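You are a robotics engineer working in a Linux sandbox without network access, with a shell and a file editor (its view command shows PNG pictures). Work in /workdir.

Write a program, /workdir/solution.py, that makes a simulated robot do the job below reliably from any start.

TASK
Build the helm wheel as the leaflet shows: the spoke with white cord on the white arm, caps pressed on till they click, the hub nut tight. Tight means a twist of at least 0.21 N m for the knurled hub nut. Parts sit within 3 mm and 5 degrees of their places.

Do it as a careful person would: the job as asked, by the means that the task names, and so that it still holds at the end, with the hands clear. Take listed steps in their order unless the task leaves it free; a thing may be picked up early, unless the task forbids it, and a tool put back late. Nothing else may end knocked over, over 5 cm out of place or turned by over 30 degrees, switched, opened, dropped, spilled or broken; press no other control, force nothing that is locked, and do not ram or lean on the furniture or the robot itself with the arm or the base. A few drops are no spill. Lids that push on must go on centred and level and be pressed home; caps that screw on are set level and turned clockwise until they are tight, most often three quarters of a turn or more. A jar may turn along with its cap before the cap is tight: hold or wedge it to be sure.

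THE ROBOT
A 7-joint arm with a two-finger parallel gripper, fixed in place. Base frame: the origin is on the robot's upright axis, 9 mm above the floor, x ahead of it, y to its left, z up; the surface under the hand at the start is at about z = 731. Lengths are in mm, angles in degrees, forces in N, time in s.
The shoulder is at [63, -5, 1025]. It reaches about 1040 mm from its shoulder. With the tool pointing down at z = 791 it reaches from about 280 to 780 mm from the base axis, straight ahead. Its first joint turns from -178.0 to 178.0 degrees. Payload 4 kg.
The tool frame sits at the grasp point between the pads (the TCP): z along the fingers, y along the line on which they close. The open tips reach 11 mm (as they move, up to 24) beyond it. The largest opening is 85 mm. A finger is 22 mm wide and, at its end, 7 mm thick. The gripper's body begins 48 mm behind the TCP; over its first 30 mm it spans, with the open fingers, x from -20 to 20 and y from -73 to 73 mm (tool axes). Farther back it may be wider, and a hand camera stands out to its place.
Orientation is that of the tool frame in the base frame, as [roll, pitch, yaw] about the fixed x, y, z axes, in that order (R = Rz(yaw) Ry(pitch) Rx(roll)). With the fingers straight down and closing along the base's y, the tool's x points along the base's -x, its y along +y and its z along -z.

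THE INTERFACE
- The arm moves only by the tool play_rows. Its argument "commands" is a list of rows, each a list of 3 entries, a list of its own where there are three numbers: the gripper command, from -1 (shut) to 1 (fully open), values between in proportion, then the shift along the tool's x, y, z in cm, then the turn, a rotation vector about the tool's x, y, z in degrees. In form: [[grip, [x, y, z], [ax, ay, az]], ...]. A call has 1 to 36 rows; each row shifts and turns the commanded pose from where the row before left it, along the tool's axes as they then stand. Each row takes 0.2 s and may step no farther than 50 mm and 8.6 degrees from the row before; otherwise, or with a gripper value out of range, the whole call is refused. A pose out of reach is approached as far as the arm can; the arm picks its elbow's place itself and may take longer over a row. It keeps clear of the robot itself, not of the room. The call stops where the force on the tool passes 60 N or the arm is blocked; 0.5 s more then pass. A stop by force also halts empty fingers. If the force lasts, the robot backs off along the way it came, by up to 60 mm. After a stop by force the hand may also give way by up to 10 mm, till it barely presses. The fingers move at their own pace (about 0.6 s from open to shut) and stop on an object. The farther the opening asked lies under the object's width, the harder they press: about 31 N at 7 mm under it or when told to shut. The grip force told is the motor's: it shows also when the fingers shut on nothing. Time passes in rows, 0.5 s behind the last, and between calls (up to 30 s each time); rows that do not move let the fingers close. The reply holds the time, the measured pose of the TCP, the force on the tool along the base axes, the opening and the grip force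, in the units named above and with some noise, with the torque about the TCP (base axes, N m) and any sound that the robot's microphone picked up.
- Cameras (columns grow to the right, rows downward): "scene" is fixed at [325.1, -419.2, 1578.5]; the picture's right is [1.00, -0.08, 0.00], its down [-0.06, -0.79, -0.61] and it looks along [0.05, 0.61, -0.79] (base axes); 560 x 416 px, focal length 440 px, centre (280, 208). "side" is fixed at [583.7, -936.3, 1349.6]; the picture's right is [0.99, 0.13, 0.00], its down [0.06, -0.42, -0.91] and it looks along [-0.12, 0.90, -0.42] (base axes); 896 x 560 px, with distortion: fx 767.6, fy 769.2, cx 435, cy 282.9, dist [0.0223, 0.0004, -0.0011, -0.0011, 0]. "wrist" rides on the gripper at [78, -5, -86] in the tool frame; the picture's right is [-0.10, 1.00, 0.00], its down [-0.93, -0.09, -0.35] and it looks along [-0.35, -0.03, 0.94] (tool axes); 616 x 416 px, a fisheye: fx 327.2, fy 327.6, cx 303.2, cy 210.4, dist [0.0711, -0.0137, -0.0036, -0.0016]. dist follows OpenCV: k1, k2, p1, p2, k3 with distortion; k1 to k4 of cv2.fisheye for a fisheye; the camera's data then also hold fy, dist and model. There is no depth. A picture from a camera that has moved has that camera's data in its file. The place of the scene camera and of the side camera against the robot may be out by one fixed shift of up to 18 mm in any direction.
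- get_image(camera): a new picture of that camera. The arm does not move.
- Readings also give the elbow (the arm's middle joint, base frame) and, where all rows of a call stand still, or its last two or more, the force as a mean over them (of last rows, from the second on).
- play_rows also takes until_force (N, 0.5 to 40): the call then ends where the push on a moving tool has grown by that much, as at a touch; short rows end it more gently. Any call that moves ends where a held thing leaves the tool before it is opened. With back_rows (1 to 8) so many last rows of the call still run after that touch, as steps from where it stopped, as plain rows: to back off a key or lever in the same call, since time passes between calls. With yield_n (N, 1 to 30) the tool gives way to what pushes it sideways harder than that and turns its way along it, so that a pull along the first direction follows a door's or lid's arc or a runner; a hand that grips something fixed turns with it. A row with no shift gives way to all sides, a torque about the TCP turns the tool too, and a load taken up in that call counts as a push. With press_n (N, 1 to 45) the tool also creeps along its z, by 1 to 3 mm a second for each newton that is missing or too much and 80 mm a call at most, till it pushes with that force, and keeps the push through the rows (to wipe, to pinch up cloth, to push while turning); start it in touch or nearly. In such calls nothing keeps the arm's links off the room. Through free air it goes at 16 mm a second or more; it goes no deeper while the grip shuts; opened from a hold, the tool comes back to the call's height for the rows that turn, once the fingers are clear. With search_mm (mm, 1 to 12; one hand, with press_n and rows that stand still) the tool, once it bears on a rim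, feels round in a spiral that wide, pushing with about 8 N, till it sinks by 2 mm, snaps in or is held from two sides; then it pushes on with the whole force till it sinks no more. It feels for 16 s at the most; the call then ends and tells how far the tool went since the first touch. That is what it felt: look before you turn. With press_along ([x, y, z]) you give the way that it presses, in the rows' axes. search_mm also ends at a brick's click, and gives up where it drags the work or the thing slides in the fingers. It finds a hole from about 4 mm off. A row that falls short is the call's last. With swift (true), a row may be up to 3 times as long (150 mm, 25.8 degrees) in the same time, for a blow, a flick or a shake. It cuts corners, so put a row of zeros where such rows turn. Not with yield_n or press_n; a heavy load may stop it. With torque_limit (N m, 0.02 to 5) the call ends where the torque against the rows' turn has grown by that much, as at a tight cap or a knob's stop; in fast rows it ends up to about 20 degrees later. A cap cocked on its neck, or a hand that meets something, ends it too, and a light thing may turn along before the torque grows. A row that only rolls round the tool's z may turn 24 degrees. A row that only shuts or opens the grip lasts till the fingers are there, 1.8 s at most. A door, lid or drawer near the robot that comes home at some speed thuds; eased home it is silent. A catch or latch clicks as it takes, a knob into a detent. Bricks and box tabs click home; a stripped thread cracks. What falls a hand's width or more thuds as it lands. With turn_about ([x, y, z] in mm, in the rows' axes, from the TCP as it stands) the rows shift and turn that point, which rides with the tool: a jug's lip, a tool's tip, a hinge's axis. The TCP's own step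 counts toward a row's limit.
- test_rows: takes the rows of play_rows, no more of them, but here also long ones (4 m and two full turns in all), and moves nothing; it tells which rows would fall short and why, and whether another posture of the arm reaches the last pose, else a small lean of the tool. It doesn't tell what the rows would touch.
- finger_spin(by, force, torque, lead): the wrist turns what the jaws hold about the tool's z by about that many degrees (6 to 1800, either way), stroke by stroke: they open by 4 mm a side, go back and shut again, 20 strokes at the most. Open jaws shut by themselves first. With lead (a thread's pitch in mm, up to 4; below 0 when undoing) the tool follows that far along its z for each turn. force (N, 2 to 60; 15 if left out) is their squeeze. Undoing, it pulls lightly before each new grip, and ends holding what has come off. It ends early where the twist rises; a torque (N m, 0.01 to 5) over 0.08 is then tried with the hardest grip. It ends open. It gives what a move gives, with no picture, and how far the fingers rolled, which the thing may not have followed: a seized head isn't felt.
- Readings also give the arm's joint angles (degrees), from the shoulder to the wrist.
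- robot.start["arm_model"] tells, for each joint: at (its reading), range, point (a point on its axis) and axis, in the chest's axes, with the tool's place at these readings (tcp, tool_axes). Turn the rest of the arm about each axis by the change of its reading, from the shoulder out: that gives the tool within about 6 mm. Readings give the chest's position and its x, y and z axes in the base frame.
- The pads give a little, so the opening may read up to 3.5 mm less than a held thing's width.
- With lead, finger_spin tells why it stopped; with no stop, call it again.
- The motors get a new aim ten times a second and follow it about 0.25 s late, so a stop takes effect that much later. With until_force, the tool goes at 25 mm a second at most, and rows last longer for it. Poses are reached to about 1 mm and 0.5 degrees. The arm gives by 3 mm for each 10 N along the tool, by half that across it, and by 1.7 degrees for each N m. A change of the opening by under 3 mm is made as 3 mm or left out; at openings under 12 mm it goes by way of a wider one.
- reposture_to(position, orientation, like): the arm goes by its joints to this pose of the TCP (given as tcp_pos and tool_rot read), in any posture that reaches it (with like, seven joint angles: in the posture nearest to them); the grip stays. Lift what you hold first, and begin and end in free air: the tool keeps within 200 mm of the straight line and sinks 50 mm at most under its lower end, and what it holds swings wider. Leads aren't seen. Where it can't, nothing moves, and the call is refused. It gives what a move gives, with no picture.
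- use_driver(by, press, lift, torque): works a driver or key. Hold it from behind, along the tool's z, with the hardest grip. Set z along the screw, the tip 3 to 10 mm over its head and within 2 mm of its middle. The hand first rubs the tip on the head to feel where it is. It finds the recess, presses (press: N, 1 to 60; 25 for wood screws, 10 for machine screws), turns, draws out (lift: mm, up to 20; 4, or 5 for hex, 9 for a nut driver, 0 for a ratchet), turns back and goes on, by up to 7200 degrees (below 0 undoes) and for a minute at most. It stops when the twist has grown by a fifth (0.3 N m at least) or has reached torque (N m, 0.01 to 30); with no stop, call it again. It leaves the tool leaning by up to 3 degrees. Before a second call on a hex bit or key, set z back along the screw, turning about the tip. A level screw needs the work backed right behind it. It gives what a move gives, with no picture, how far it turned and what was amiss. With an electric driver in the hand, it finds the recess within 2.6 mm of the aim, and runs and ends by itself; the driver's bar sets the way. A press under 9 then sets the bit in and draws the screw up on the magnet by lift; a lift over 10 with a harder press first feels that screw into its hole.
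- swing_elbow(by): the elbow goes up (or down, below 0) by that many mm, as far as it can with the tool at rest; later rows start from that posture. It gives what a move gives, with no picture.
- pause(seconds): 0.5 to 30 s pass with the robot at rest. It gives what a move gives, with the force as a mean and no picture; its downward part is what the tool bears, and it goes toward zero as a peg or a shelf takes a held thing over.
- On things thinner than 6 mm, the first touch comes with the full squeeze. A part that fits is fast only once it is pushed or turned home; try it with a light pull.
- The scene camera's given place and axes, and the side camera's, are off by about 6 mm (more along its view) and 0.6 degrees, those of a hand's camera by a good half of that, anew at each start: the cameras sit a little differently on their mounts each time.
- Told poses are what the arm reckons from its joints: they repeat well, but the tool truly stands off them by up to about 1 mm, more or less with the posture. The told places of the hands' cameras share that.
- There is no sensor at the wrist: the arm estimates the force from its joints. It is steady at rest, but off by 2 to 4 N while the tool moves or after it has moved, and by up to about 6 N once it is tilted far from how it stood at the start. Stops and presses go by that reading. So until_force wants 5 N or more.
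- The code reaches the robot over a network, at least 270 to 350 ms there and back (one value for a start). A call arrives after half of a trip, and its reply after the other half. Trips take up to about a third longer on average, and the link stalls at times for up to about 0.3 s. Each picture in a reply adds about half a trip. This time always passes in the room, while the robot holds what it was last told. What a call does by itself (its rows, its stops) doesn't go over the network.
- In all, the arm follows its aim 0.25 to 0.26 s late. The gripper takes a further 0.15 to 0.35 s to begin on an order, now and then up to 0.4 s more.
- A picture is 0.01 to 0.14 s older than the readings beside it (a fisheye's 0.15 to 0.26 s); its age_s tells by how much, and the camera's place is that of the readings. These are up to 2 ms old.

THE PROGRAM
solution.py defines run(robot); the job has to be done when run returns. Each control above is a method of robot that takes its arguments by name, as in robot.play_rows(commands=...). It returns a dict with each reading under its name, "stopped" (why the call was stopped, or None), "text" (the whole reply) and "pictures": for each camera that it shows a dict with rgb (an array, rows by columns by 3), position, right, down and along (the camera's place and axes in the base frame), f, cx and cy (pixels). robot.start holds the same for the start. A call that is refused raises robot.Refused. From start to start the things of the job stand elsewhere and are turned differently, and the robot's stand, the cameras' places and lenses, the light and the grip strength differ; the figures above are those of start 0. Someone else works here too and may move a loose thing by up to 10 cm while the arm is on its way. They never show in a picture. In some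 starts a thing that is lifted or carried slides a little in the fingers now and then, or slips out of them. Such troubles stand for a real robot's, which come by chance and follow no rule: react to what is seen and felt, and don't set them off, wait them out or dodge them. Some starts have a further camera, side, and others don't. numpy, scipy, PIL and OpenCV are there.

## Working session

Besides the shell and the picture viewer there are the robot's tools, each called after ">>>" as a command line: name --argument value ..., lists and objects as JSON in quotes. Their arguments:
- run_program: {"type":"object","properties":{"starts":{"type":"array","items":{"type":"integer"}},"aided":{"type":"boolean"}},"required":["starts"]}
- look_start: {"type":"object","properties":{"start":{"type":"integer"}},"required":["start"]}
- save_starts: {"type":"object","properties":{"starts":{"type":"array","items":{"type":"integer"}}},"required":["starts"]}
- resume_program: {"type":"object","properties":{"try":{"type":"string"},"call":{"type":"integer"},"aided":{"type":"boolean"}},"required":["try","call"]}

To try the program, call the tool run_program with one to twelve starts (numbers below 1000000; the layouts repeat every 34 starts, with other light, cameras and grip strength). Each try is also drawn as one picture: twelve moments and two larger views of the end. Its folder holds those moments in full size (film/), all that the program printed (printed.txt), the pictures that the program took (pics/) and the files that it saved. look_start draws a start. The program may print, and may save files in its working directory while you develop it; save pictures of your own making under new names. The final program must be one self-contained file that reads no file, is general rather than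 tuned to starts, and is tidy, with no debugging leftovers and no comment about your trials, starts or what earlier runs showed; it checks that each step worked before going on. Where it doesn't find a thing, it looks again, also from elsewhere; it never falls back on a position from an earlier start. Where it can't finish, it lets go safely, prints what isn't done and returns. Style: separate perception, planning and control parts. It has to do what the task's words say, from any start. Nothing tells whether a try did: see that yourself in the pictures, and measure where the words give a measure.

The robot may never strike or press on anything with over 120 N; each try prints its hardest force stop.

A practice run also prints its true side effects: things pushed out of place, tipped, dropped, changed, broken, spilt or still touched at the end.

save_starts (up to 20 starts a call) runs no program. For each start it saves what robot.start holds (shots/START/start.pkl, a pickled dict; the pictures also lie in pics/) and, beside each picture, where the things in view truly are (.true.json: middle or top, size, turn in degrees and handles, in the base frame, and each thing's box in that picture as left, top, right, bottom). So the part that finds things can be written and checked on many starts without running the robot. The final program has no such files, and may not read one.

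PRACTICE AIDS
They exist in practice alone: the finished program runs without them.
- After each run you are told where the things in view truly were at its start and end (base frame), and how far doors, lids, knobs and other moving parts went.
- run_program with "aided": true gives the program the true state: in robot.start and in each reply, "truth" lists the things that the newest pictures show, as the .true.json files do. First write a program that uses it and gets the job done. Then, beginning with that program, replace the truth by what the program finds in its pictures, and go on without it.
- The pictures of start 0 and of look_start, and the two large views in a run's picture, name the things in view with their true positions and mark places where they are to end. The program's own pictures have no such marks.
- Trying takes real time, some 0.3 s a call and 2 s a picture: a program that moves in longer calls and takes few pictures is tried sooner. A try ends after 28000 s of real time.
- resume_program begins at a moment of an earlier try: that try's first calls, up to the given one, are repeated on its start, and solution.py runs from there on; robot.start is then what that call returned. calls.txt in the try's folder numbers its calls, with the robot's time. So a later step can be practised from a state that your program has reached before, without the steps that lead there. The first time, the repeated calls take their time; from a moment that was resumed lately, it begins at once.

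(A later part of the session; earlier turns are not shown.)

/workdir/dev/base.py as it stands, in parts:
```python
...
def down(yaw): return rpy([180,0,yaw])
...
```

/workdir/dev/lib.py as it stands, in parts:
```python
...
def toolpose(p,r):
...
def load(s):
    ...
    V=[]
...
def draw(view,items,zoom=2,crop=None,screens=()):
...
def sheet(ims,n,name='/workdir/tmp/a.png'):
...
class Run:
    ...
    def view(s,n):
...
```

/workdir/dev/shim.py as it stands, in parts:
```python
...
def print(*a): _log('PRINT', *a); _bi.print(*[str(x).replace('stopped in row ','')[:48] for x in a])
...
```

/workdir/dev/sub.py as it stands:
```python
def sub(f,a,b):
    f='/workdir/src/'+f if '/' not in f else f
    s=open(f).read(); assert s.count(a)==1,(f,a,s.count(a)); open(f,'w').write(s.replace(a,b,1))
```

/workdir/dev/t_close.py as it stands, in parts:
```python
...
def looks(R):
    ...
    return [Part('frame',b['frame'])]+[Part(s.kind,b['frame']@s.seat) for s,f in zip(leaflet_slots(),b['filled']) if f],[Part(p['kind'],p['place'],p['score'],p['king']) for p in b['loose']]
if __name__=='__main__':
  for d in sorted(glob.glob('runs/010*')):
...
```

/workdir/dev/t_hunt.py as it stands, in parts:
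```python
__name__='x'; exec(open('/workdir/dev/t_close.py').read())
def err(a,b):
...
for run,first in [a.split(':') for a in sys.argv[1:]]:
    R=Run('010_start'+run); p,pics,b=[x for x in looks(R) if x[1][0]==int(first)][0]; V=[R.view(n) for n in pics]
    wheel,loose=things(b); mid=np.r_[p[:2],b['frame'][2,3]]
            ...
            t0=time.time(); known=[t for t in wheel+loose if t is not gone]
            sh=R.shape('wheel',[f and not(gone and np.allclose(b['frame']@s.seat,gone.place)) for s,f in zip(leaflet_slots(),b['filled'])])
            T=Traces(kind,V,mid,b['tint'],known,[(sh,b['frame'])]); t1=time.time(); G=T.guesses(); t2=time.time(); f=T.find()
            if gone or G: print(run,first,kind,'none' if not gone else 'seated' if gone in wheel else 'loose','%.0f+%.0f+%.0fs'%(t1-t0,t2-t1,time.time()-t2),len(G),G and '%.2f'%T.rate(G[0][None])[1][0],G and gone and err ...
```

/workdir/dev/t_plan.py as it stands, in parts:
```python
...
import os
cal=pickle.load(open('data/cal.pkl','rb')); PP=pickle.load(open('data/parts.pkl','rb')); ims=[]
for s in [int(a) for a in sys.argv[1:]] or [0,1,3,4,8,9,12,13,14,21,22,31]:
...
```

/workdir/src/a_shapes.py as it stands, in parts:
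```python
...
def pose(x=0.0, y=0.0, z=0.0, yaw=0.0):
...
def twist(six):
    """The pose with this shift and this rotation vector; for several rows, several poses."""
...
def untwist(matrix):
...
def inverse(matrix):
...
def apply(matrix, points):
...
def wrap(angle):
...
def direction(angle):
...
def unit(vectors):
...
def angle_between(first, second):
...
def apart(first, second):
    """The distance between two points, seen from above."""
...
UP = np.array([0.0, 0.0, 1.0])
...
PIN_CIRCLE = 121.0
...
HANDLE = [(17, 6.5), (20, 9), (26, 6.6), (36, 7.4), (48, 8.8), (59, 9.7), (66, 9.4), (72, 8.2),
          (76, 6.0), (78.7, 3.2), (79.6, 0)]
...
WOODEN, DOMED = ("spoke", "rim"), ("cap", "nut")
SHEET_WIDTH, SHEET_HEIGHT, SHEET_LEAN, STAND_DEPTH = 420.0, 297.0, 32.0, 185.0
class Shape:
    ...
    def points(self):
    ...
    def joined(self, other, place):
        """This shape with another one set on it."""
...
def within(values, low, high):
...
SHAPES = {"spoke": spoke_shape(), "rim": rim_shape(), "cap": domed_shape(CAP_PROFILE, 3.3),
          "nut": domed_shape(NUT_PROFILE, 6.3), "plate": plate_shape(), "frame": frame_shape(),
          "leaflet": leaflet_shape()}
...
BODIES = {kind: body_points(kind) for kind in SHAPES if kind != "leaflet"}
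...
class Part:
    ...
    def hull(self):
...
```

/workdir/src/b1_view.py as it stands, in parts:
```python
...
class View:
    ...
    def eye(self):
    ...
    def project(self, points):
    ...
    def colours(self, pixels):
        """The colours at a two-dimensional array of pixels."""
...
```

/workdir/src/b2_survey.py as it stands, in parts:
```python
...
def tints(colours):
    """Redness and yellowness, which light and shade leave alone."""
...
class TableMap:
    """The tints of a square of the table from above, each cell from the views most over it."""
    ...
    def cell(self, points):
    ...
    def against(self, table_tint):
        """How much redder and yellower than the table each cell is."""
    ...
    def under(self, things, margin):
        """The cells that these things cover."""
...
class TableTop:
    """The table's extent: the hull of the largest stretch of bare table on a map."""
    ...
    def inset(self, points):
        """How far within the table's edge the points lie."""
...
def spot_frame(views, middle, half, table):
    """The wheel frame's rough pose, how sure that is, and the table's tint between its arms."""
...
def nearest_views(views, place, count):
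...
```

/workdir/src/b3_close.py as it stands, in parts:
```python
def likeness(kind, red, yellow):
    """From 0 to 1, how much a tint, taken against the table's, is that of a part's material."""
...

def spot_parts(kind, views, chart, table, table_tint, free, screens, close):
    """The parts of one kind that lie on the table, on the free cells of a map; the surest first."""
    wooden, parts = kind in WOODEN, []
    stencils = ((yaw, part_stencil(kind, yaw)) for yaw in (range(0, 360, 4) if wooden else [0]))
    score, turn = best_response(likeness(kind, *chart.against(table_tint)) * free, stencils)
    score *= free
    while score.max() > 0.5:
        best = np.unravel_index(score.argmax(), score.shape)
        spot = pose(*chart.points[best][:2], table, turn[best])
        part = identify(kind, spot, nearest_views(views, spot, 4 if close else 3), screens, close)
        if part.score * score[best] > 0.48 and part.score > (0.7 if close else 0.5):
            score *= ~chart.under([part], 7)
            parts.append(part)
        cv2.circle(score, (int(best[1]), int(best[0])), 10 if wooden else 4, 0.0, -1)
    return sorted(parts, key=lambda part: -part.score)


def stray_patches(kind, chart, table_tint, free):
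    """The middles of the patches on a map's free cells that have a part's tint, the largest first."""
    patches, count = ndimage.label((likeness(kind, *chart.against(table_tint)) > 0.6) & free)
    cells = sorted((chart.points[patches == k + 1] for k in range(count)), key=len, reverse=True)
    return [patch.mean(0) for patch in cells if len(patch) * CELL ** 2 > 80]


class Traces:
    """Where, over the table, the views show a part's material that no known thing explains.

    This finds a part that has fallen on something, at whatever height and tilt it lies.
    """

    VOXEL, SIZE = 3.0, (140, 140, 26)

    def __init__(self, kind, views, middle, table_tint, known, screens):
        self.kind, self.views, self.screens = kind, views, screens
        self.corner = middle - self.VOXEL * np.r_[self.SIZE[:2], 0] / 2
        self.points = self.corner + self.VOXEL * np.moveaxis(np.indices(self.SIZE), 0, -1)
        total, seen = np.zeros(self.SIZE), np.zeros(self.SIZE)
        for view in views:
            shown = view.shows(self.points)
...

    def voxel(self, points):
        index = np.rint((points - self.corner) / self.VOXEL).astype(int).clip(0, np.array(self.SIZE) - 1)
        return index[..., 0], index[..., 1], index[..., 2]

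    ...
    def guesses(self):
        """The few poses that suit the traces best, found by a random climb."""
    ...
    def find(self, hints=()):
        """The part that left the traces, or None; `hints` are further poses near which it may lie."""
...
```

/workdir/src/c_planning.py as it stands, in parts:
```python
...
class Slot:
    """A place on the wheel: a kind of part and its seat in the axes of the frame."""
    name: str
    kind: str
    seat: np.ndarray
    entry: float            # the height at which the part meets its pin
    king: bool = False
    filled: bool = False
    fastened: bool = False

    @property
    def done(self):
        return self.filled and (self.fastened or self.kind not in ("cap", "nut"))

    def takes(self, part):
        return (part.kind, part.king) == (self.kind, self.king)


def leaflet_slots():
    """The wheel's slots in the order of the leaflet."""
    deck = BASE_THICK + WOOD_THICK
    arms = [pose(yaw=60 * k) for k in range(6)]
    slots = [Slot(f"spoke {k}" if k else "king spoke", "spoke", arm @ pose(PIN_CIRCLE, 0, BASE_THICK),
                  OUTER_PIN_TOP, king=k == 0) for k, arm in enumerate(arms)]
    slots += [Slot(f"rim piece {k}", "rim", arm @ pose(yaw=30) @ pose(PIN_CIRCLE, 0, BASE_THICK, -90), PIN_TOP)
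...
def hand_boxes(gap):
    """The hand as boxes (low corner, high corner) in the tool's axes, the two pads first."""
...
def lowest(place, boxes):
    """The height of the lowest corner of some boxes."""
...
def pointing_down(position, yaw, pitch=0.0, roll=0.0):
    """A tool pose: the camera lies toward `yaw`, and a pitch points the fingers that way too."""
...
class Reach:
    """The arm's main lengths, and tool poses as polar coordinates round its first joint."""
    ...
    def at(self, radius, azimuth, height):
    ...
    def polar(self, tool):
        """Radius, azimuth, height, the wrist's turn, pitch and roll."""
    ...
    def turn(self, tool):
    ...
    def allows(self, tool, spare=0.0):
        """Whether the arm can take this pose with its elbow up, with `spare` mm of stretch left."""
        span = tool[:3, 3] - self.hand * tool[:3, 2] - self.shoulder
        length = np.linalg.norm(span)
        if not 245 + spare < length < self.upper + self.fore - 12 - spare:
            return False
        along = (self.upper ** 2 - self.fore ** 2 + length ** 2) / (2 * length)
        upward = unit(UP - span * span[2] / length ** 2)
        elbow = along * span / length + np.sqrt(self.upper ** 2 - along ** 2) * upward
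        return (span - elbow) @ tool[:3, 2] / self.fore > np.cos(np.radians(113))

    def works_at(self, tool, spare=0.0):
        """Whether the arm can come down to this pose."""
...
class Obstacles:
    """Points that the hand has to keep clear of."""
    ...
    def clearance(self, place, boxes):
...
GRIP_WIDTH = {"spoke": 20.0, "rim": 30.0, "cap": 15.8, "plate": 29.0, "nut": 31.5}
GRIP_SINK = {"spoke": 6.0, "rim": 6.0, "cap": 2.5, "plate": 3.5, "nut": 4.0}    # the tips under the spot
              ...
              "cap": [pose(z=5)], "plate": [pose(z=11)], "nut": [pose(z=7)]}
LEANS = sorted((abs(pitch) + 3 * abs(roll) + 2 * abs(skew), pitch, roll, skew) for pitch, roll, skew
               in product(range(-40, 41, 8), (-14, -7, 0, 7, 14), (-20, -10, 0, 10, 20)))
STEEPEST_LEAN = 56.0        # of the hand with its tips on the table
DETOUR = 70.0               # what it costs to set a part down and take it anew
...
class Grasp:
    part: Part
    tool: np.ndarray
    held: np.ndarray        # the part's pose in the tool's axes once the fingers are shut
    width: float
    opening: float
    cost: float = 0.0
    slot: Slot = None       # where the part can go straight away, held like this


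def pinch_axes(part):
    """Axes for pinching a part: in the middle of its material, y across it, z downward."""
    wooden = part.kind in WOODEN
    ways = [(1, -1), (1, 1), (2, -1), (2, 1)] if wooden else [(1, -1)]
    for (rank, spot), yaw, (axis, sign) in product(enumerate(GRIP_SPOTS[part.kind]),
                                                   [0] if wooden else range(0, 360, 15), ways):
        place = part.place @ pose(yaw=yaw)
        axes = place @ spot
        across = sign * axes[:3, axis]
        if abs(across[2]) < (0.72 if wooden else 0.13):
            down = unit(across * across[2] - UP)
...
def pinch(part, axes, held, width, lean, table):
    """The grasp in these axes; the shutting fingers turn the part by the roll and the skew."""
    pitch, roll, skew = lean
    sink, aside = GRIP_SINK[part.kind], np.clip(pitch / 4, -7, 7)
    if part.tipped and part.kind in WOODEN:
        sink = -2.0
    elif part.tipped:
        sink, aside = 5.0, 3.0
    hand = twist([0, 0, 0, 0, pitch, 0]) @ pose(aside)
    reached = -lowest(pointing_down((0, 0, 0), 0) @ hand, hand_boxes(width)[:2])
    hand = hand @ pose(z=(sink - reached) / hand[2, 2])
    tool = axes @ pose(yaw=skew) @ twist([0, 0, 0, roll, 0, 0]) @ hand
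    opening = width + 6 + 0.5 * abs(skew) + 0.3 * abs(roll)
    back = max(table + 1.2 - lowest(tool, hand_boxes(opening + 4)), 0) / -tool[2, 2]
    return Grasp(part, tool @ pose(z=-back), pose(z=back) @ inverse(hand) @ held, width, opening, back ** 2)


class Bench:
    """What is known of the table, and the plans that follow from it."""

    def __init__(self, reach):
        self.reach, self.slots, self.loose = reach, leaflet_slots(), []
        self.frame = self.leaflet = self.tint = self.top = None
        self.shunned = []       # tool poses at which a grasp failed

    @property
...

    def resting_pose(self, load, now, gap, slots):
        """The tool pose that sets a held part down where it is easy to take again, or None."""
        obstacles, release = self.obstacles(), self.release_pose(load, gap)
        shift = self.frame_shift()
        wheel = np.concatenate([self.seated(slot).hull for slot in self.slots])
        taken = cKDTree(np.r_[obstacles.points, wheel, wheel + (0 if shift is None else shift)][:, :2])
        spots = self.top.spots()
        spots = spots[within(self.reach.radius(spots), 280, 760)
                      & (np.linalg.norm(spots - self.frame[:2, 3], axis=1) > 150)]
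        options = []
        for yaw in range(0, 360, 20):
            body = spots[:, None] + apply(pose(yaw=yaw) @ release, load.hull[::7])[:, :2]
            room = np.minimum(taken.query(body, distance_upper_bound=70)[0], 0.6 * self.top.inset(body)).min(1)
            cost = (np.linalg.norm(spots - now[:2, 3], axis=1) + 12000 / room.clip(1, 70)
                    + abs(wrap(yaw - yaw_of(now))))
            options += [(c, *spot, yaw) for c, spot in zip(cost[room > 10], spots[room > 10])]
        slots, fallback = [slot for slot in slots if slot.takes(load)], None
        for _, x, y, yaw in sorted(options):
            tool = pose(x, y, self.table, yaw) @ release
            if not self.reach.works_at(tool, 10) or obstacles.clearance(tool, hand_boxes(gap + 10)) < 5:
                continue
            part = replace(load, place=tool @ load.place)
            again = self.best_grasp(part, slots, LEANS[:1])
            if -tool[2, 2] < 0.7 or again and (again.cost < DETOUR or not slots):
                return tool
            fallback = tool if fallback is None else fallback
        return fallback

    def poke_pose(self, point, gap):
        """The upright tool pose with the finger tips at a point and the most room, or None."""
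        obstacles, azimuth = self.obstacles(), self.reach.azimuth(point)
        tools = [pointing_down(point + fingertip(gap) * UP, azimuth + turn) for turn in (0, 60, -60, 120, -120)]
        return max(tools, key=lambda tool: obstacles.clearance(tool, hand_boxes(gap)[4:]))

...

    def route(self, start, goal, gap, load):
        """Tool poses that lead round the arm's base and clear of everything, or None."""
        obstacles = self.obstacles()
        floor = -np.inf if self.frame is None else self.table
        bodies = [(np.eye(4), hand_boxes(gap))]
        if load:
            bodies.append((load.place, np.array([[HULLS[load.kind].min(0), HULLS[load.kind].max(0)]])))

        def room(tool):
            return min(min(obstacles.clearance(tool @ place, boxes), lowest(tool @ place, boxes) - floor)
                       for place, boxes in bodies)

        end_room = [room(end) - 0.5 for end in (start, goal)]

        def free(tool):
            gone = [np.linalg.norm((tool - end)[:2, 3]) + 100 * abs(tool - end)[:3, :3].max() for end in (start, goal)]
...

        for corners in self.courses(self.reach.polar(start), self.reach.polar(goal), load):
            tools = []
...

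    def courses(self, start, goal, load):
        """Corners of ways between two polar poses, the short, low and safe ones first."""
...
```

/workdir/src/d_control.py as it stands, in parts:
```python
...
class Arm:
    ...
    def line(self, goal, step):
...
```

```bash
cd /workdir && python3 - <<'E'
s=open('src/b3_close.py').read()
a=s.index('    VOXEL, SIZE = 3.0'); b=s.index('    def voxel(self, points):')
s=s[:a]+'''    VOXEL, SIZE = 3.0, (130, 130, 24)

    def __init__(self, kind, views, point, bench):
        self.kind, self.views, self.screens = kind, views, bench.screens()
        self.corner = np.r_[point[:2] - self.VOXEL * self.SIZE[0] / 2, bench.table]
        self.points = self.corner + self.VOXEL * np.moveaxis(np.indices(self.SIZE), 0, -1)
        votes, seen = sum(self.unexplained(view, point, bench) for view in views)
        self.evidence = votes / np.maximum(seen, 2)
        self.evidence[..., -1] = -1
        self.ground = np.full(self.SIZE[:2], bench.table)
        solid = np.concatenate([thing.body for thing in bench.wheel() + bench.loose])
        np.maximum.at(self.ground, self.voxel(solid)[:2], solid[:, 2])

    def unexplained(self, view, point, bench):
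        """For each voxel: how far a view speaks for the part (1) or against it (-1), and if it shows there."""
        chart = TableMap([view], point, 330, bench.table, bench.leaflet)

        def behind(points):
            rays = points - view.eye
            return chart.cell(view.eye + rays * (bench.table - view.eye[2]) / rays[..., 2:])

        covered, alike = np.zeros((2,) + chart.seen.shape, bool)
        for thing in bench.wheel() + bench.loose:
            mask = np.zeros(covered.shape, bool)
            mask[behind(thing.body)] = True
            mask = ndimage.binary_dilation(mask, np.ones((3, 3)))
            covered |= mask
            alike[mask] = thing.kind == "frame" or (thing.kind in WOODEN) == (self.kind in WOODEN)
        share = likeness(self.kind, *chart.against(bench.tint))
        seen = chart.seen & (bench.top.inset(chart.points) > 0)
        cells = behind(self.points)
        return np.array([(np.where(covered, share * ~alike, 2 * share - 1) * seen)[cells], seen[cells]])

'''+s[b:]
s=s.replace('''def spot_parts(kind, views, chart, table, table_tint, free, screens, close):''','''def spot_parts(kind, views, chart, bench, close):''')
s=s.replace('''on the table, on the free cells of a map; the surest first."""
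    wooden, parts = kind in WOODEN, []''','''on the table and are not yet known; the surest first."""
    wooden, free, screens, parts = kind in WOODEN, bench.free_cells(chart, 7), bench.screens(), []''')
s=s.replace('''likeness(kind, *chart.against(table_tint)) * free, stencils)''','''likeness(kind, *chart.against(bench.tint)) * free, stencils)''')
s=s.replace('''spot = pose(*chart.points[best][:2], table, turn[best])''','''spot = pose(*chart.points[best][:2], bench.table, turn[best])''')
s=s.replace('''def stray_patches(kind, chart, table_tint, free):
    """The middles of the patches on a map's free cells that have a part's tint, the largest first."""
    patches, count = ndimage.label((likeness(kind, *chart.against(table_tint)) > 0.6) & free)''','''def stray_patches(kind, chart, bench):
    """The middles of the unexplained patches of a map that have a part's tint, the largest first."""
    patches, count = ndimage.label((likeness(kind, *chart.against(bench.tint)) > 0.6) & bench.free_cells(chart, 14))''')
open('src/b3_close.py','w').write(s)

exec(open('/workdir/dev/sub.py').read())
f='c_planning.py'
sub(f,'''    fastened: bool = False

    @property
    def done(self):
        return self.filled and (self.fastened or self.kind not in ("cap", "nut"))
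''','''    fastened: bool = False
    efforts: int = 0        # how often fastening it has been tried

    @property
    def rise(self):
        """How far over its seat the part meets its pin."""
        return self.entry - self.seat[2, 3]

    @property
    def done(self):
        return self.filled and (self.fastened or self.kind not in DOMED)

    @property
    def to_fasten(self):
        return self.filled and not self.done and self.efforts < 4
''')
sub(f,'''        """Whether the arm can take this pose with its elbow up, with `spare` mm of stretch left."""''',
'''        """Whether the arm can take this pose, elbow up and wrist bent, with `spare` mm of stretch left."""''')
sub(f,'''        elbow = along * span / length + np.sqrt(self.upper ** 2 - along ** 2) * upward
        return (span - elbow) @ tool[:3, 2] / self.fore > np.cos(np.radians(113))
''','''        forearm = span - along * span / length - np.sqrt(self.upper ** 2 - along ** 2) * upward
        least_bend = angle_between(span, tool[:3, 2]) - angle_between(span, forearm)
        return least_bend > 11 + spare / 2 and angle_between(forearm, tool[:3, 2]) < 112 - spare / 4
''')
sub(f,'''LEANS = sorted((abs(pitch) + 3 * abs(roll) + 2 * abs(skew), pitch, roll, skew) for pitch, roll, skew
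               in product(range(-40, 41, 8), (-14, -7, 0, 7, 14), (-20, -10, 0, 10, 20)))
''','')
sub(f,'''    slot: Slot = None       # where the part can go straight away, held like this

''','''    slot: Slot = None       # where the part can go straight away, held like this
    seat: np.ndarray = None     # the pose that it then gets, in the axes of the frame


def leans(part):
    """Ways to set the hand to a part, the easiest first: effort, pitch, roll, skew and offset."""
    rolls = (-14, -7, 0, 7, 14) if part.kind in WOODEN else [0]
    skews = (-20, -10, 0, 10, 20) if part.kind in WOODEN or within(part.tilt, 45, 150) else [0]
    offsets = (-5, 0, 5) if part.kind == "cap" else [0]
    return sorted((abs(pitch) + 3 * abs(roll) + 2 * abs(skew) + 3 * abs(offset), pitch, roll, skew, offset)
                  for pitch, roll, skew, offset in product(range(-40, 41, 8), rolls, skews, offsets))

''')
sub(f,'''    pitch, roll, skew = lean
    sink, aside = GRIP_SINK[part.kind], np.clip(pitch / 4, -7, 7)
    if part.tipped and part.kind in WOODEN:
        sink = -2.0
    elif part.tipped:
        sink, aside = 5.0, 3.0
    hand = twist([0, 0, 0, 0, pitch, 0]) @ pose(aside)
''','''    pitch, roll, skew, offset = lean
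    sink = GRIP_SINK[part.kind]
    if part.tipped and part.kind in WOODEN:
        sink = -2.0
    elif part.tipped:
        sink, offset = 5.0 + abs(pitch) / 20, offset + 3.0
    hand = twist([0, 0, 0, 0, pitch, 0]) @ pose(np.clip(pitch / 4 + offset, -7, 7))
''')
s=open('src/'+f).read()
a=s.index('class Bench:'); b=s.index('    def resting_pose(')
s=s[:a]+'''def righting(held):
    """The turn of an upright hand that brings a held part as nearly upright as it may on the table."""
    axis = unit(np.cross(held[:3, 2], -UP)) if held[2, 2] < 0.7 else np.array([0, 1.0, 0])
    most = STEEPEST_LEAN if axis[1] > -0.5 else 40.0
    return twist([0, 0, 0, *min(angle_between(held[:3, 2], -UP), most) * axis])


def release_pose(load, gap):
    """The tool pose that sets a held part down at the origin."""
    tool = pointing_down((0, 0, 0), 0) @ righting(load.place)
    body = apply(tool, load.hull)
    return pose(*-body.mean(0)[:2], -min(body[:, 2].min(), lowest(tool, hand_boxes(gap)))) @ tool


def way_in(slot, goal, seat):
    """The tool poses that lower a part on its pins; a rim piece comes in between the spokes from outside."""
    heights = np.r_[np.arange(slot.rise + 5, slot.rise - 3, -1.2), np.arange(slot.rise - 4, -5, -2.5)]
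    outward = seat[:3, 1] * (slot.kind == "rim")
    return [pose(*height * UP + np.interp(height - slot.rise, (-1, 2.3), (0, 2.2)) * outward) @ goal
            for height in heights]


class Bench:
    """What is known of the table, and the plans that follow from it."""

    def __init__(self, reach):
        self.reach, self.slots, self.loose = reach, leaflet_slots(), []
        self.frame = self.leaflet = self.tint = self.top = None
        self.shunned = []       # tool poses at which a grasp failed

    @property
    def table(self):
        return self.frame[2, 3]

    def seated(self, slot):
        return Part(slot.kind, self.frame @ slot.seat)

    def wheel(self):
        return [Part("frame", self.frame)] + [self.seated(slot) for slot in self.slots if slot.filled]

    def wheel_shape(self, but=None):
        shape = SHAPES["frame"]
        for slot in self.slots:
            if slot.filled and slot is not but:
                shape = shape.joined(SHAPES[slot.kind], slot.seat)
        return shape

    def screens(self, but=None):
        return [(self.wheel_shape(but), self.frame)]

    def obstacles(self, but=None):
        things = self.wheel() + [Part("leaflet", self.leaflet)] + self.loose
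        return Obstacles([thing for thing in things if thing.place is not None and thing is not but])

    def free_cells(self, chart, margin):
        """The cells of a map that lie on the table and clear of all that is known."""
        return (self.top.inset(chart.points) > 0) & ~chart.under(self.wheel() + self.loose, margin)

    def empty(self, kind):
        return [slot for slot in self.slots if slot.kind == kind and not slot.filled]

    def missing(self, kind):
        """How many parts of a kind the wheel needs beyond the known ones."""
        return max(len(self.empty(kind)) - sum(part.kind == kind for part in self.loose), 0)

    def lies_flat(self, part):
        return part.tilt < 2.5 and part.place[2, 3] < self.table + 2

    def perched(self, part):
        return part.body[:, 2].max() > self.table + 3 + max(SHAPES[part.kind].top, GRIP_WIDTH[part.kind] * part.tipped)

    # ---- making room -----------------------------------------------------------------

    def lying_within(self, points, margin):
        """The loose parts that, seen from above, come this near to the points."""
        tree = cKDTree(points[:, :2])
        return [part for part in self.loose if tree.query(part.hull[:, :2])[0].min() < margin]

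    def in_the_way(self, slot):
        """The loose parts that lie where this slot's part or the fingers have to go."""
        seated = self.seated(slot)
        fingers = [(x, y * (GRIP_WIDTH[slot.kind] / 2 + 10), 0) for x in (-10, 0, 10) for y in (-1, 1)]
        near = self.lying_within(np.r_[seated.hull, apply(seated.place, fingers)], 6)
        return [part for part in near if part.hull[:, 2].max() > seated.place[2, 3] + 2]

    def has_room(self, frame, margin):
        """Whether the wheel can be finished there: within reach, its handles off the leaflet."""
        tips = [apply(inverse(self.leaflet) @ frame @ slot.seat, (HANDLE[-1][0], 0, 0))
                for slot in self.slots if slot.kind == "spoke" and (margin or not slot.filled)]
        return (all(y < -2 - margin or abs(x) > SHEET_WIDTH / 2 + 25 + margin for x, y, _ in tips)
                and all(self.reach.allows(pointing_down((frame @ slot.seat)[:3, 3] + height * UP, 0), margin)
                        for slot in self.slots if not slot.filled for height in (25, 80)))

    def swept_by(self, shift):
        wheel = np.concatenate([thing.hull for thing in self.wheel()])
        return self.lying_within(np.concatenate([wheel + share * shift for share in (0.3, 0.6, 1)]), 6)

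    def frame_shift(self):
        """The least shift that gives the wheel room, or None if it has room."""
        if self.has_room(self.frame, 0):
            return None
        options = []
        for way in direction(np.arange(0, 360, 15.0)):
            for length in range(10, 160, 4):
                moved = pose(*length * way) @ self.frame
                if self.top.inset(moved[:3, 3]) > 130 and self.has_room(moved, 7):
                    cost = length + 10 * len(self.swept_by(length * way)) + 30 * (length > 45)
                    options.append((cost, *length * way))
                    break
        return np.array(min(options)[1:]) if options else None

    def freeing_shift(self, slot):
        """A small shift of the wheel away from a part for this slot that lies against it, or None."""
        wheel = cKDTree(np.concatenate([thing.body for thing in self.wheel()])[:, :2])
        shifts = [shift for shift in 14 * direction(np.arange(0, 360, 15.0))
                  if self.has_room(pose(*shift) @ self.frame, 1)]
        for part in self.loose:
            if slot.takes(part) and part.body[:, 2].min() < self.table + 3:
                now, *rooms = [wheel.query((part.hull - shift)[:, :2])[0].min() for shift in [0] + shifts]
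                if now < 12 and max(rooms, default=0) > now + 3:
                    return shifts[np.argmax(rooms)]
        return None

    # ---- what goes where -------------------------------------------------------------

    def seatings(self, slot, held):
        """The ways of seating a part held like this: their cost and the part's pose in the frame's axes."""
        obstacles, boxes = self.obstacles(), hand_boxes(GRIP_WIDTH[slot.kind] + 7)
        for yaw in [0] if slot.kind in WOODEN else range(0, 360, 30):
            seat = slot.seat @ pose(yaw=yaw)
            tool = self.frame @ seat @ inverse(held)
            if self.reach.works_at(tool) and obstacles.clearance(tool, boxes) > 0.3:
                inward = tool[:2, 0] @ (self.frame - tool)[:2, 3] / PIN_CIRCLE
                yield self.reach.turn(tool) / 25 + 5 * (1 - inward), seat

    def best_grasp(self, part, slots, upright=False):
        """The best way to take a part, if it can be, straight to one of these slots; or None."""
        obstacles, ways, best = self.obstacles(but=part), list(pinch_axes(part)), None
        for (effort, *lean), (axes, held, width, rank) in product(leans(part)[:1 if upright else None], ways):
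            if best and best.cost < effort:
                break
            grasp = pinch(part, axes, held, width, lean, self.table)
            if grasp.cost > 64 or not self.reach.works_at(grasp.tool, 5):
                continue
            room = obstacles.clearance(grasp.tool, hand_boxes(grasp.opening))
            if room < 0.7:
                continue
            failures = sum(np.linalg.norm(untwist(inverse(bad) @ grasp.tool)) < 20 for bad in self.shunned)
            grasp.opening += min(room, 8)
            grasp.cost += (effort + 30 * (rank > 0) + self.reach.turn(grasp.tool) / 40 + 30 / room
                           + 40 * failures + 20 * (1 - part.score))
            if best is None or grasp.cost < best.cost:
                self.follow_through(grasp, [] if part.kind == "nut" and any(lean) else slots)
                best = grasp if best is None or grasp.cost < best.cost else best
        return best

    def follow_through(self, grasp, slots):
        """Adds to a grasp what comes after it: the slot that it suits, or setting the part down."""
        part, ends = grasp.part, [(DETOUR, None, None)]
        if self.lies_flat(part):
            ends += [(cost, slot, seat) for slot in slots if slot.takes(part)
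                     for cost, seat in self.seatings(slot, grasp.held)]
        else:
            tilt_left = angle_between((righting(grasp.held) @ grasp.held)[:3, 2], -UP)
            ends = [(np.interp(tilt_left, (35, 45, 180), (0, 50, 200)), None, None)]
        cost, grasp.slot, grasp.seat = min(ends, key=lambda end: end[0])
        grasp.cost += cost

    def next_grasp(self, slots):
        """The grasp that does most for these empty slots: a part for one, or what is in the way."""
        blockers = {slot: self.in_the_way(slot) for slot in slots}
        clear = [slot for slot in slots if not blockers[slot]]
        wanted = [part for part in self.loose if slots[0].takes(part)]
        perched = [part for part in self.loose if self.perched(part)]
        neighbours = [other for part in wanted for other in self.lying_within(part.hull, 18) if other not in wanted]
        for parts in (perched, wanted if clear else [], sum(blockers.values(), []), neighbours):
            grasp = self.easiest_of(parts, clear)
            if grasp:
                return grasp
        return None

    def easiest_of(self, parts, slots=()):
        def nearest_slots(part):
            return sorted(slots, key=lambda slot: apart(self.seated(slot).place[:, 3], part.place[:, 3]))[:2]

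        grasps = [self.best_grasp(part, nearest_slots(part)) for part in parts]
        return min(filter(None, grasps), key=lambda grasp: grasp.cost, default=None)

'''+s[b:]
open('src/'+f,'w').write(s)
sub(f,'self.obstacles(), self.release_pose(load, gap)','self.obstacles(), release_pose(load, gap)')
sub(f,'self.best_grasp(part, slots, LEANS[:1])','self.best_grasp(part, slots, upright=True)')
sub(f,'at a point and the most room, or None."""','at a point and the most room."""')
sub(f,'''    def route(self, start, goal, gap, load):
        """Tool poses that lead round the arm's base and clear of everything, or None."""''','''    def route(self, start, wrist, goal, gap, load):
        """Tool poses that lead round the arm's base and clear of everything, or None.

        `wrist` is the reading of the last joint, which tells the way to unwind it.
        """''')
sub(f,'''        for corners in self.courses(self.reach.polar(start), self.reach.polar(goal), load):''','''        outset = self.reach.polar(start)
        outset[3] = wrist + wrap(outset[3] - wrist)
        for corners in self.courses(outset, self.reach.polar(goal), load):''')
sub('/workdir/dev/t_close.py','''if __name__''','''_tops={}
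def bench_of(R,b):
    B=Bench(Reach(pickle.load(open('/workdir/shots/0/start.pkl','rb')))); B.frame,B.leaflet,B.tint=b['frame'],b['leaflet'],b['tint']
    B.loose=things(b)[1]
    for s,f in zip(B.slots,b['filled']): s.filled=f
    if R.dir not in _tops:
        n=R.benches[0]['pic']; _tops[R.dir]=TableTop(TableMap([R.view(k) for k in range(n-12,n+1)],R.benches[0]['frame'][:3,3],800,B.table+11,B.leaflet),B.tint)
    B.top=_tops[R.dir]; return B
if __name__''')
sub('/workdir/dev/t_hunt.py','''            sh=R.shape('wheel',[f and not(gone and np.allclose(b['frame']@s.seat,gone.place)) for s,f in zip(leaflet_slots(),b['filled'])])
            T=Traces(kind,V,mid,b['tint'],known,[(sh,b['frame'])]);''','''            B=bench_of(R,b); B.loose=[t for t in loose if t is not gone]
            for s in B.slots: s.filled=s.filled and not(gone and np.allclose(b['frame']@s.seat,gone.place))
            T=Traces(kind,V,mid,B);''')
E
export OMP_NUM_THREADS=1; (timeout 560 python3 dev/t_hunt.py 1:51 21:38 4:105 > tmp/o1 2>&1 &  timeout 560 python3 dev/t_hunt.py 3:81 1:114 0:122 > tmp/o2 2>&1; wait); cat tmp/o1 tmp/o2 | grep -v 'none.*None None$'
python3 - <<'E'
exec(open('/workdir/dev/lib.py').read())
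R=Reach(pickle.load(open('shots/0/start.pkl','rb')))
for h in (30,125,200,320): print(h,[(r,(lambda L:(L[0],L[-1]) if L else None)([p for p in range(-56,57,2) if R.allows(pointing_down(R.at(r,0,735+h),0,p))])) for r in (220,255,300,350,400,450,500,600,700,800)])
import glob
print([(int(R.polar(toolpose(s['tcp_pos'],s['tool_rot']))[3]),int(s['joint angles'][6])) for s in (pickle.load(open(f,'rb')) for f in glob.glob('shots/*/start.pkl')) if abs(s['joint angles'][6])>160])
E
```

```text
1 51 spoke seated 5+0+3s 4 0.39 d 445.8 tilt 27/0 yaw 111 => None None
1 51 rim loose 0+0+1s 4 0.65 d 3.3 tilt 2/0 yaw 2 => q 0.95 e 0.60 d 1.5 tilt 1/0 yaw 0
1 51 cap loose 0+0+5s 3 1.00 d 0.8 tilt 4/0 => q 0.98 e 1.00 d 1.1 tilt 0/0
1 51 cap none 0+0+3s 2 0.80 None => q 0.87 e 0.71 None
1 51 plate none 0+0+1s 4 0.35 None => q 0.59 e 0.28 None
1 51 nut none 0+0+7s 4 0.50 None => q 0.77 e 0.36 None
21 38 spoke loose 5+0+6s 4 0.96 d 1.1 tilt 14/0 yaw 0 => q 0.94 e 0.95 d 0.7 tilt 1/0 yaw -0
21 38 cap none 1+0+4s 3 0.79 None => q 0.64 e 0.74 None
4 105 spoke seated 5+0+7s 4 0.35 d 126.5 tilt 16/0 yaw -132 => None None
4 105 rim seated 0+0+1s 4 0.45 d 105.7 tilt 25/0 yaw -37 => None None
4 105 cap seated 0+0+2s 1 0.73 d 3.4 tilt 2/0 => q 0.82 e 0.66 d 3.1 tilt 172/0
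4 105 plate seated 1+0+2s 4 0.62 d 30.1 tilt 58/0 => None None
4 105 nut seated 1+0+6s 3 0.13 d 115.2 tilt 5/0 => None None
3 81 spoke seated 5+0+7s 4 0.31 d 3.7 tilt 26/0 yaw -2 => q 0.86 e 0.27 d 1.1 tilt 1/0 yaw -0
3 81 rim seated 0+0+1s 4 0.26 d 12.3 tilt 64/0 yaw -11 => q 0.89 e 0.15 d 2.3 tilt 168/0 yaw 179
3 81 cap none 0+0+7s 4 0.71 None => q 0.75 e 0.38 None
3 81 nut none 0+0+9s 4 0.49 None => q 0.61 e 0.17 None
1 114 spoke seated 5+0+7s 4 0.17 d 25.1 tilt 25/0 yaw 179 => None None
1 114 rim seated 0+0+1s 4 0.31 d 28.7 tilt 68/0 yaw -169 => None None
1 114 cap loose 0+0+7s 4 0.99 d 0.9 tilt 7/90 => q 0.94 e 0.98 d 0.1 tilt 89/90
1 114 cap none 0+0+6s 4 0.77 None => q 0.80 e 0.32 None
1 114 plate none 0+0+1s 4 0.49 None => q 0.56 e 0.25 None
1 114 nut none 0+0+7s 4 0.56 None => q 0.72 e 0.22 None
0 122 spoke seated 5+0+5s 4 0.43 d 143.2 tilt 22/0 yaw 113 => None None
0 122 rim seated 0+0+1s 4 0.65 d 139.5 tilt 75/0 yaw -164 => None None
0 122 cap seated 0+0+5s 4 0.98 d 81.9 tilt 9/0 => q 0.63 e 0.89 d 81.0 tilt 85/0
0 122 cap none 0+0+2s 2 0.98 None => q 0.67 e 0.73 None
0 122 plate seated 0+0+1s 4 0.77 d 112.4 tilt 48/0 => None None
0 122 nut seated 0+0+3s 2 0.92 d 117.3 tilt 11/0 => q 0.59 e 0.88 d 115.8 tilt 90/0
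0 122 nut none 0+0+3s 2 0.92 None => q 0.59 e 0.88 None
30 [(220, (-56, -6)), (255, (-56, -4)), (300, (-56, 0)), (350, (-56, 4)), (400, (-56, 8)), (450, (-50, 12)), (500, (-42, 14)), (600, (-22, 22)), (700, (-2, 28)), (800, (16, 36))]
125 [(220, (-56, 4)), (255, (-56, 10)), (300, (-56, 14)), (350, (-56, 16)), (400, (-52, 18)), (450, (-44, 20)), (500, (-36, 24)), (600, (-20, 28)), (700, (0, 34)), (800, (18, 42))]
200 [(220, (-56, 16)), (255, (-56, 20)), (300, (-56, 26)), (350, (-52, 28)), (400, (-46, 28)), (450, (-38, 30)), (500, (-30, 30)), (600, (-16, 34)), (700, (4, 40)), (800, (20, 46))]
320 [(220, (-50, 44)), (255, (-46, 46)), (300, (-40, 48)), (350, (-34, 48)), (400, (-30, 46)), (450, (-24, 44)), (500, (-18, 44)), (600, (-6, 46)), (700, (12, 50)), (800, (28, 54))]
[]
```

```bash
cd /workdir && grep -E '^#59[2-6] ' runs/010_start3/out.txt | sed -E 's/ F\[.*gf/ /' | cut -c1-200; grep -E '^ ?595' runs/010_start3/calls.txt | cut -c1-200; cat > tmp/t.py <<'E'
__name__='x'; exec(open('/workdir/dev/t_close.py').read())
ims=[]
for run,first,kind in (('1',51,'cap'),('3',81,'cap'),('1',114,'cap'),('21',38,'cap'),('0',122,'cap'),('0',122,'rim')):
    R=Run('010_start'+run); p,pics,b=[x for x in looks(R) if x[1][0]==int(first)][0]; V=[R.view(n) for n in pics]
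    B=bench_of(R,b); T=Traces(kind,V,p,B); f=T.find() or Part(kind,T.guesses()[0]); print(run,untwist(inverse(B.frame)@f.place))
    v=nearest_views(V,f.place,2)
    ims+=[draw(x,[(SHAPES[kind],f.place)],2,(260,260)) for x in (v*2)[:2]]
    e=T.evidence.max(2).T[::-1]; ims.append(cv2.resize(cv2.cvtColor((127+127*e).astype(np.uint8),cv2.COLOR_GRAY2BGR),(260,260),interpolation=0))
sheet(ims,6)
E
python3 tmp/t.py
```

```text
#592 play_rows n=1 g=23 d=[0.0 0.0 0.0] | t1179.4 [564.1 -12.4 757.6] [-179.9 -56.5 79.8] 0.0 q[-39.1 66.2 -15.1 86.4 -44.6 61.2 143.9] 
#593 play_rows n=4 g=23 d=[0.0 0.0 -15.0] | t1181.0 [561.4 -24.8 762.8] [-180.0 -56.5 79.8] 0.1 q[-40.1 65.7 -14.7 85.8 -43.8 62.7 143.5] 
#594 play_rows n=3 g=23 d=[20.7 0.0 -24.0] | t1182.4 [559.8 -33.1 793.5] [-179.9 -56.5 79.8] 0.0 q[-40.9 62.3 -14.7 86.1 -42.9 65.2 141.3] 
#595 play_rows n=30 g=85 d=[-42.2 -32.8 -111.4] | t1189.3 [448.7 -71.7 857.3] [-179.5 -19.3 -10.7] 0.1 q[-32.4 21.6 -26.8 130.6 -136.8 -14.1 137.7] 
#596 pause  | t1190.6 [448.7 -71.6 857.2] [-179.5 -19.3 -10.6] 0.0 q[-32.4 21.7 -26.8 130.6 -136.8 -14.1 137.7] 
595 1189.3 s play_rows
1 [ 34.32 101.48  26.18 -19.37 130.28   7.22]
3 [-10.99 -19.75  51.54 -67.52  61.67  76.64]
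1 [ -26.79   -2.39   46.79 -150.72   12.35   92.89]
21 [ 239.22 -209.02   29.96  -73.75   72.05   68.13]
0 [-27.72 116.37  26.52 -85.52  42.4  102.56]
0 [   0.25  -10.28   37.2     4.9   108.26 -137.03]
```

View /workdir/tmp/a.png

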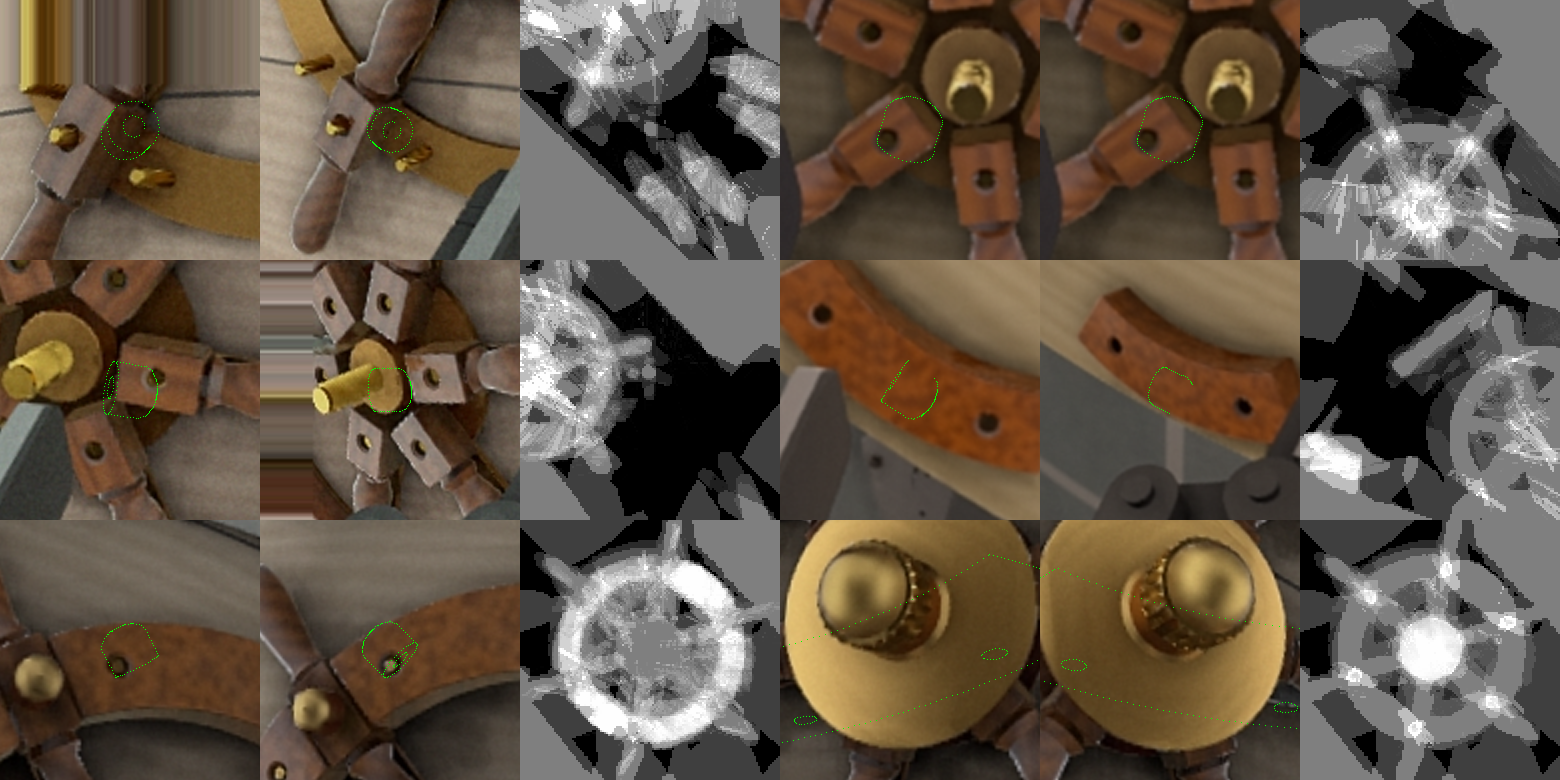

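```bash
cd /workdir && cat > tmp/t.py <<'E'
exec(open('/workdir/dev/lib.py').read())
cal=pickle.load(open('data/cal.pkl','rb')); PP=pickle.load(open('data/parts.pkl','rb')); ims=[]
for s in [0,1,3,4,8,9,12,13,14,21,22,31]:
    V,m,meta=load(s); m.true,T=cal[s]; V=V[:11]
    F,sc,tt=spot_frame(V,T[:3,3],160,T[2,3]); L,parts=PP[s]
    im=np.full((300,300,3),255,np.uint8); P=lambda r,y:(int(40+r*200),int(260-y*200))
    for k in (0,.5,1): cv2.line(im,P(k,-1),P(k,2),(200,200,200)); cv2.line(im,P(-1,k),P(2,k),(200,200,200))
    cv2.line(im,P(0,0),P(2,2),(0,0,0))
    for k,p in parts+[('frame',T)]:
        pts={'rim':[(x,y,20) for x in range(-20,21,4) for y in(-8,0,8)],'spoke':[(x,y,18) for x in list(range(-58,-34,4))+[-12,-8,8,12] for y in(-3,0,3)],'frame':120*direction(np.arange(0,360,4.))+4*UP}.get(k)
        if pts is None: b=BODIES[k][:30]; pts=b.mean(0)+.7*(b-b.mean(0))
        for v in nearest_views(V,p,2):
            for r,y in tints(v.colours(v.project(apply(p,[pts]))))[0]-tt: cv2.circle(im,P(r,y),0,{'rim':(0,0,255),'spoke':(160,0,255),'frame':(255,100,0)}.get(k,(0,160,0)),-1)
    cv2.putText(im,'%d %s'%(s,tt),(45,14),0,.45,(0,0,0)); ims.append(im)
sheet(ims,4)
E
python3 tmp/t.py
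```

```text
(no output)
```

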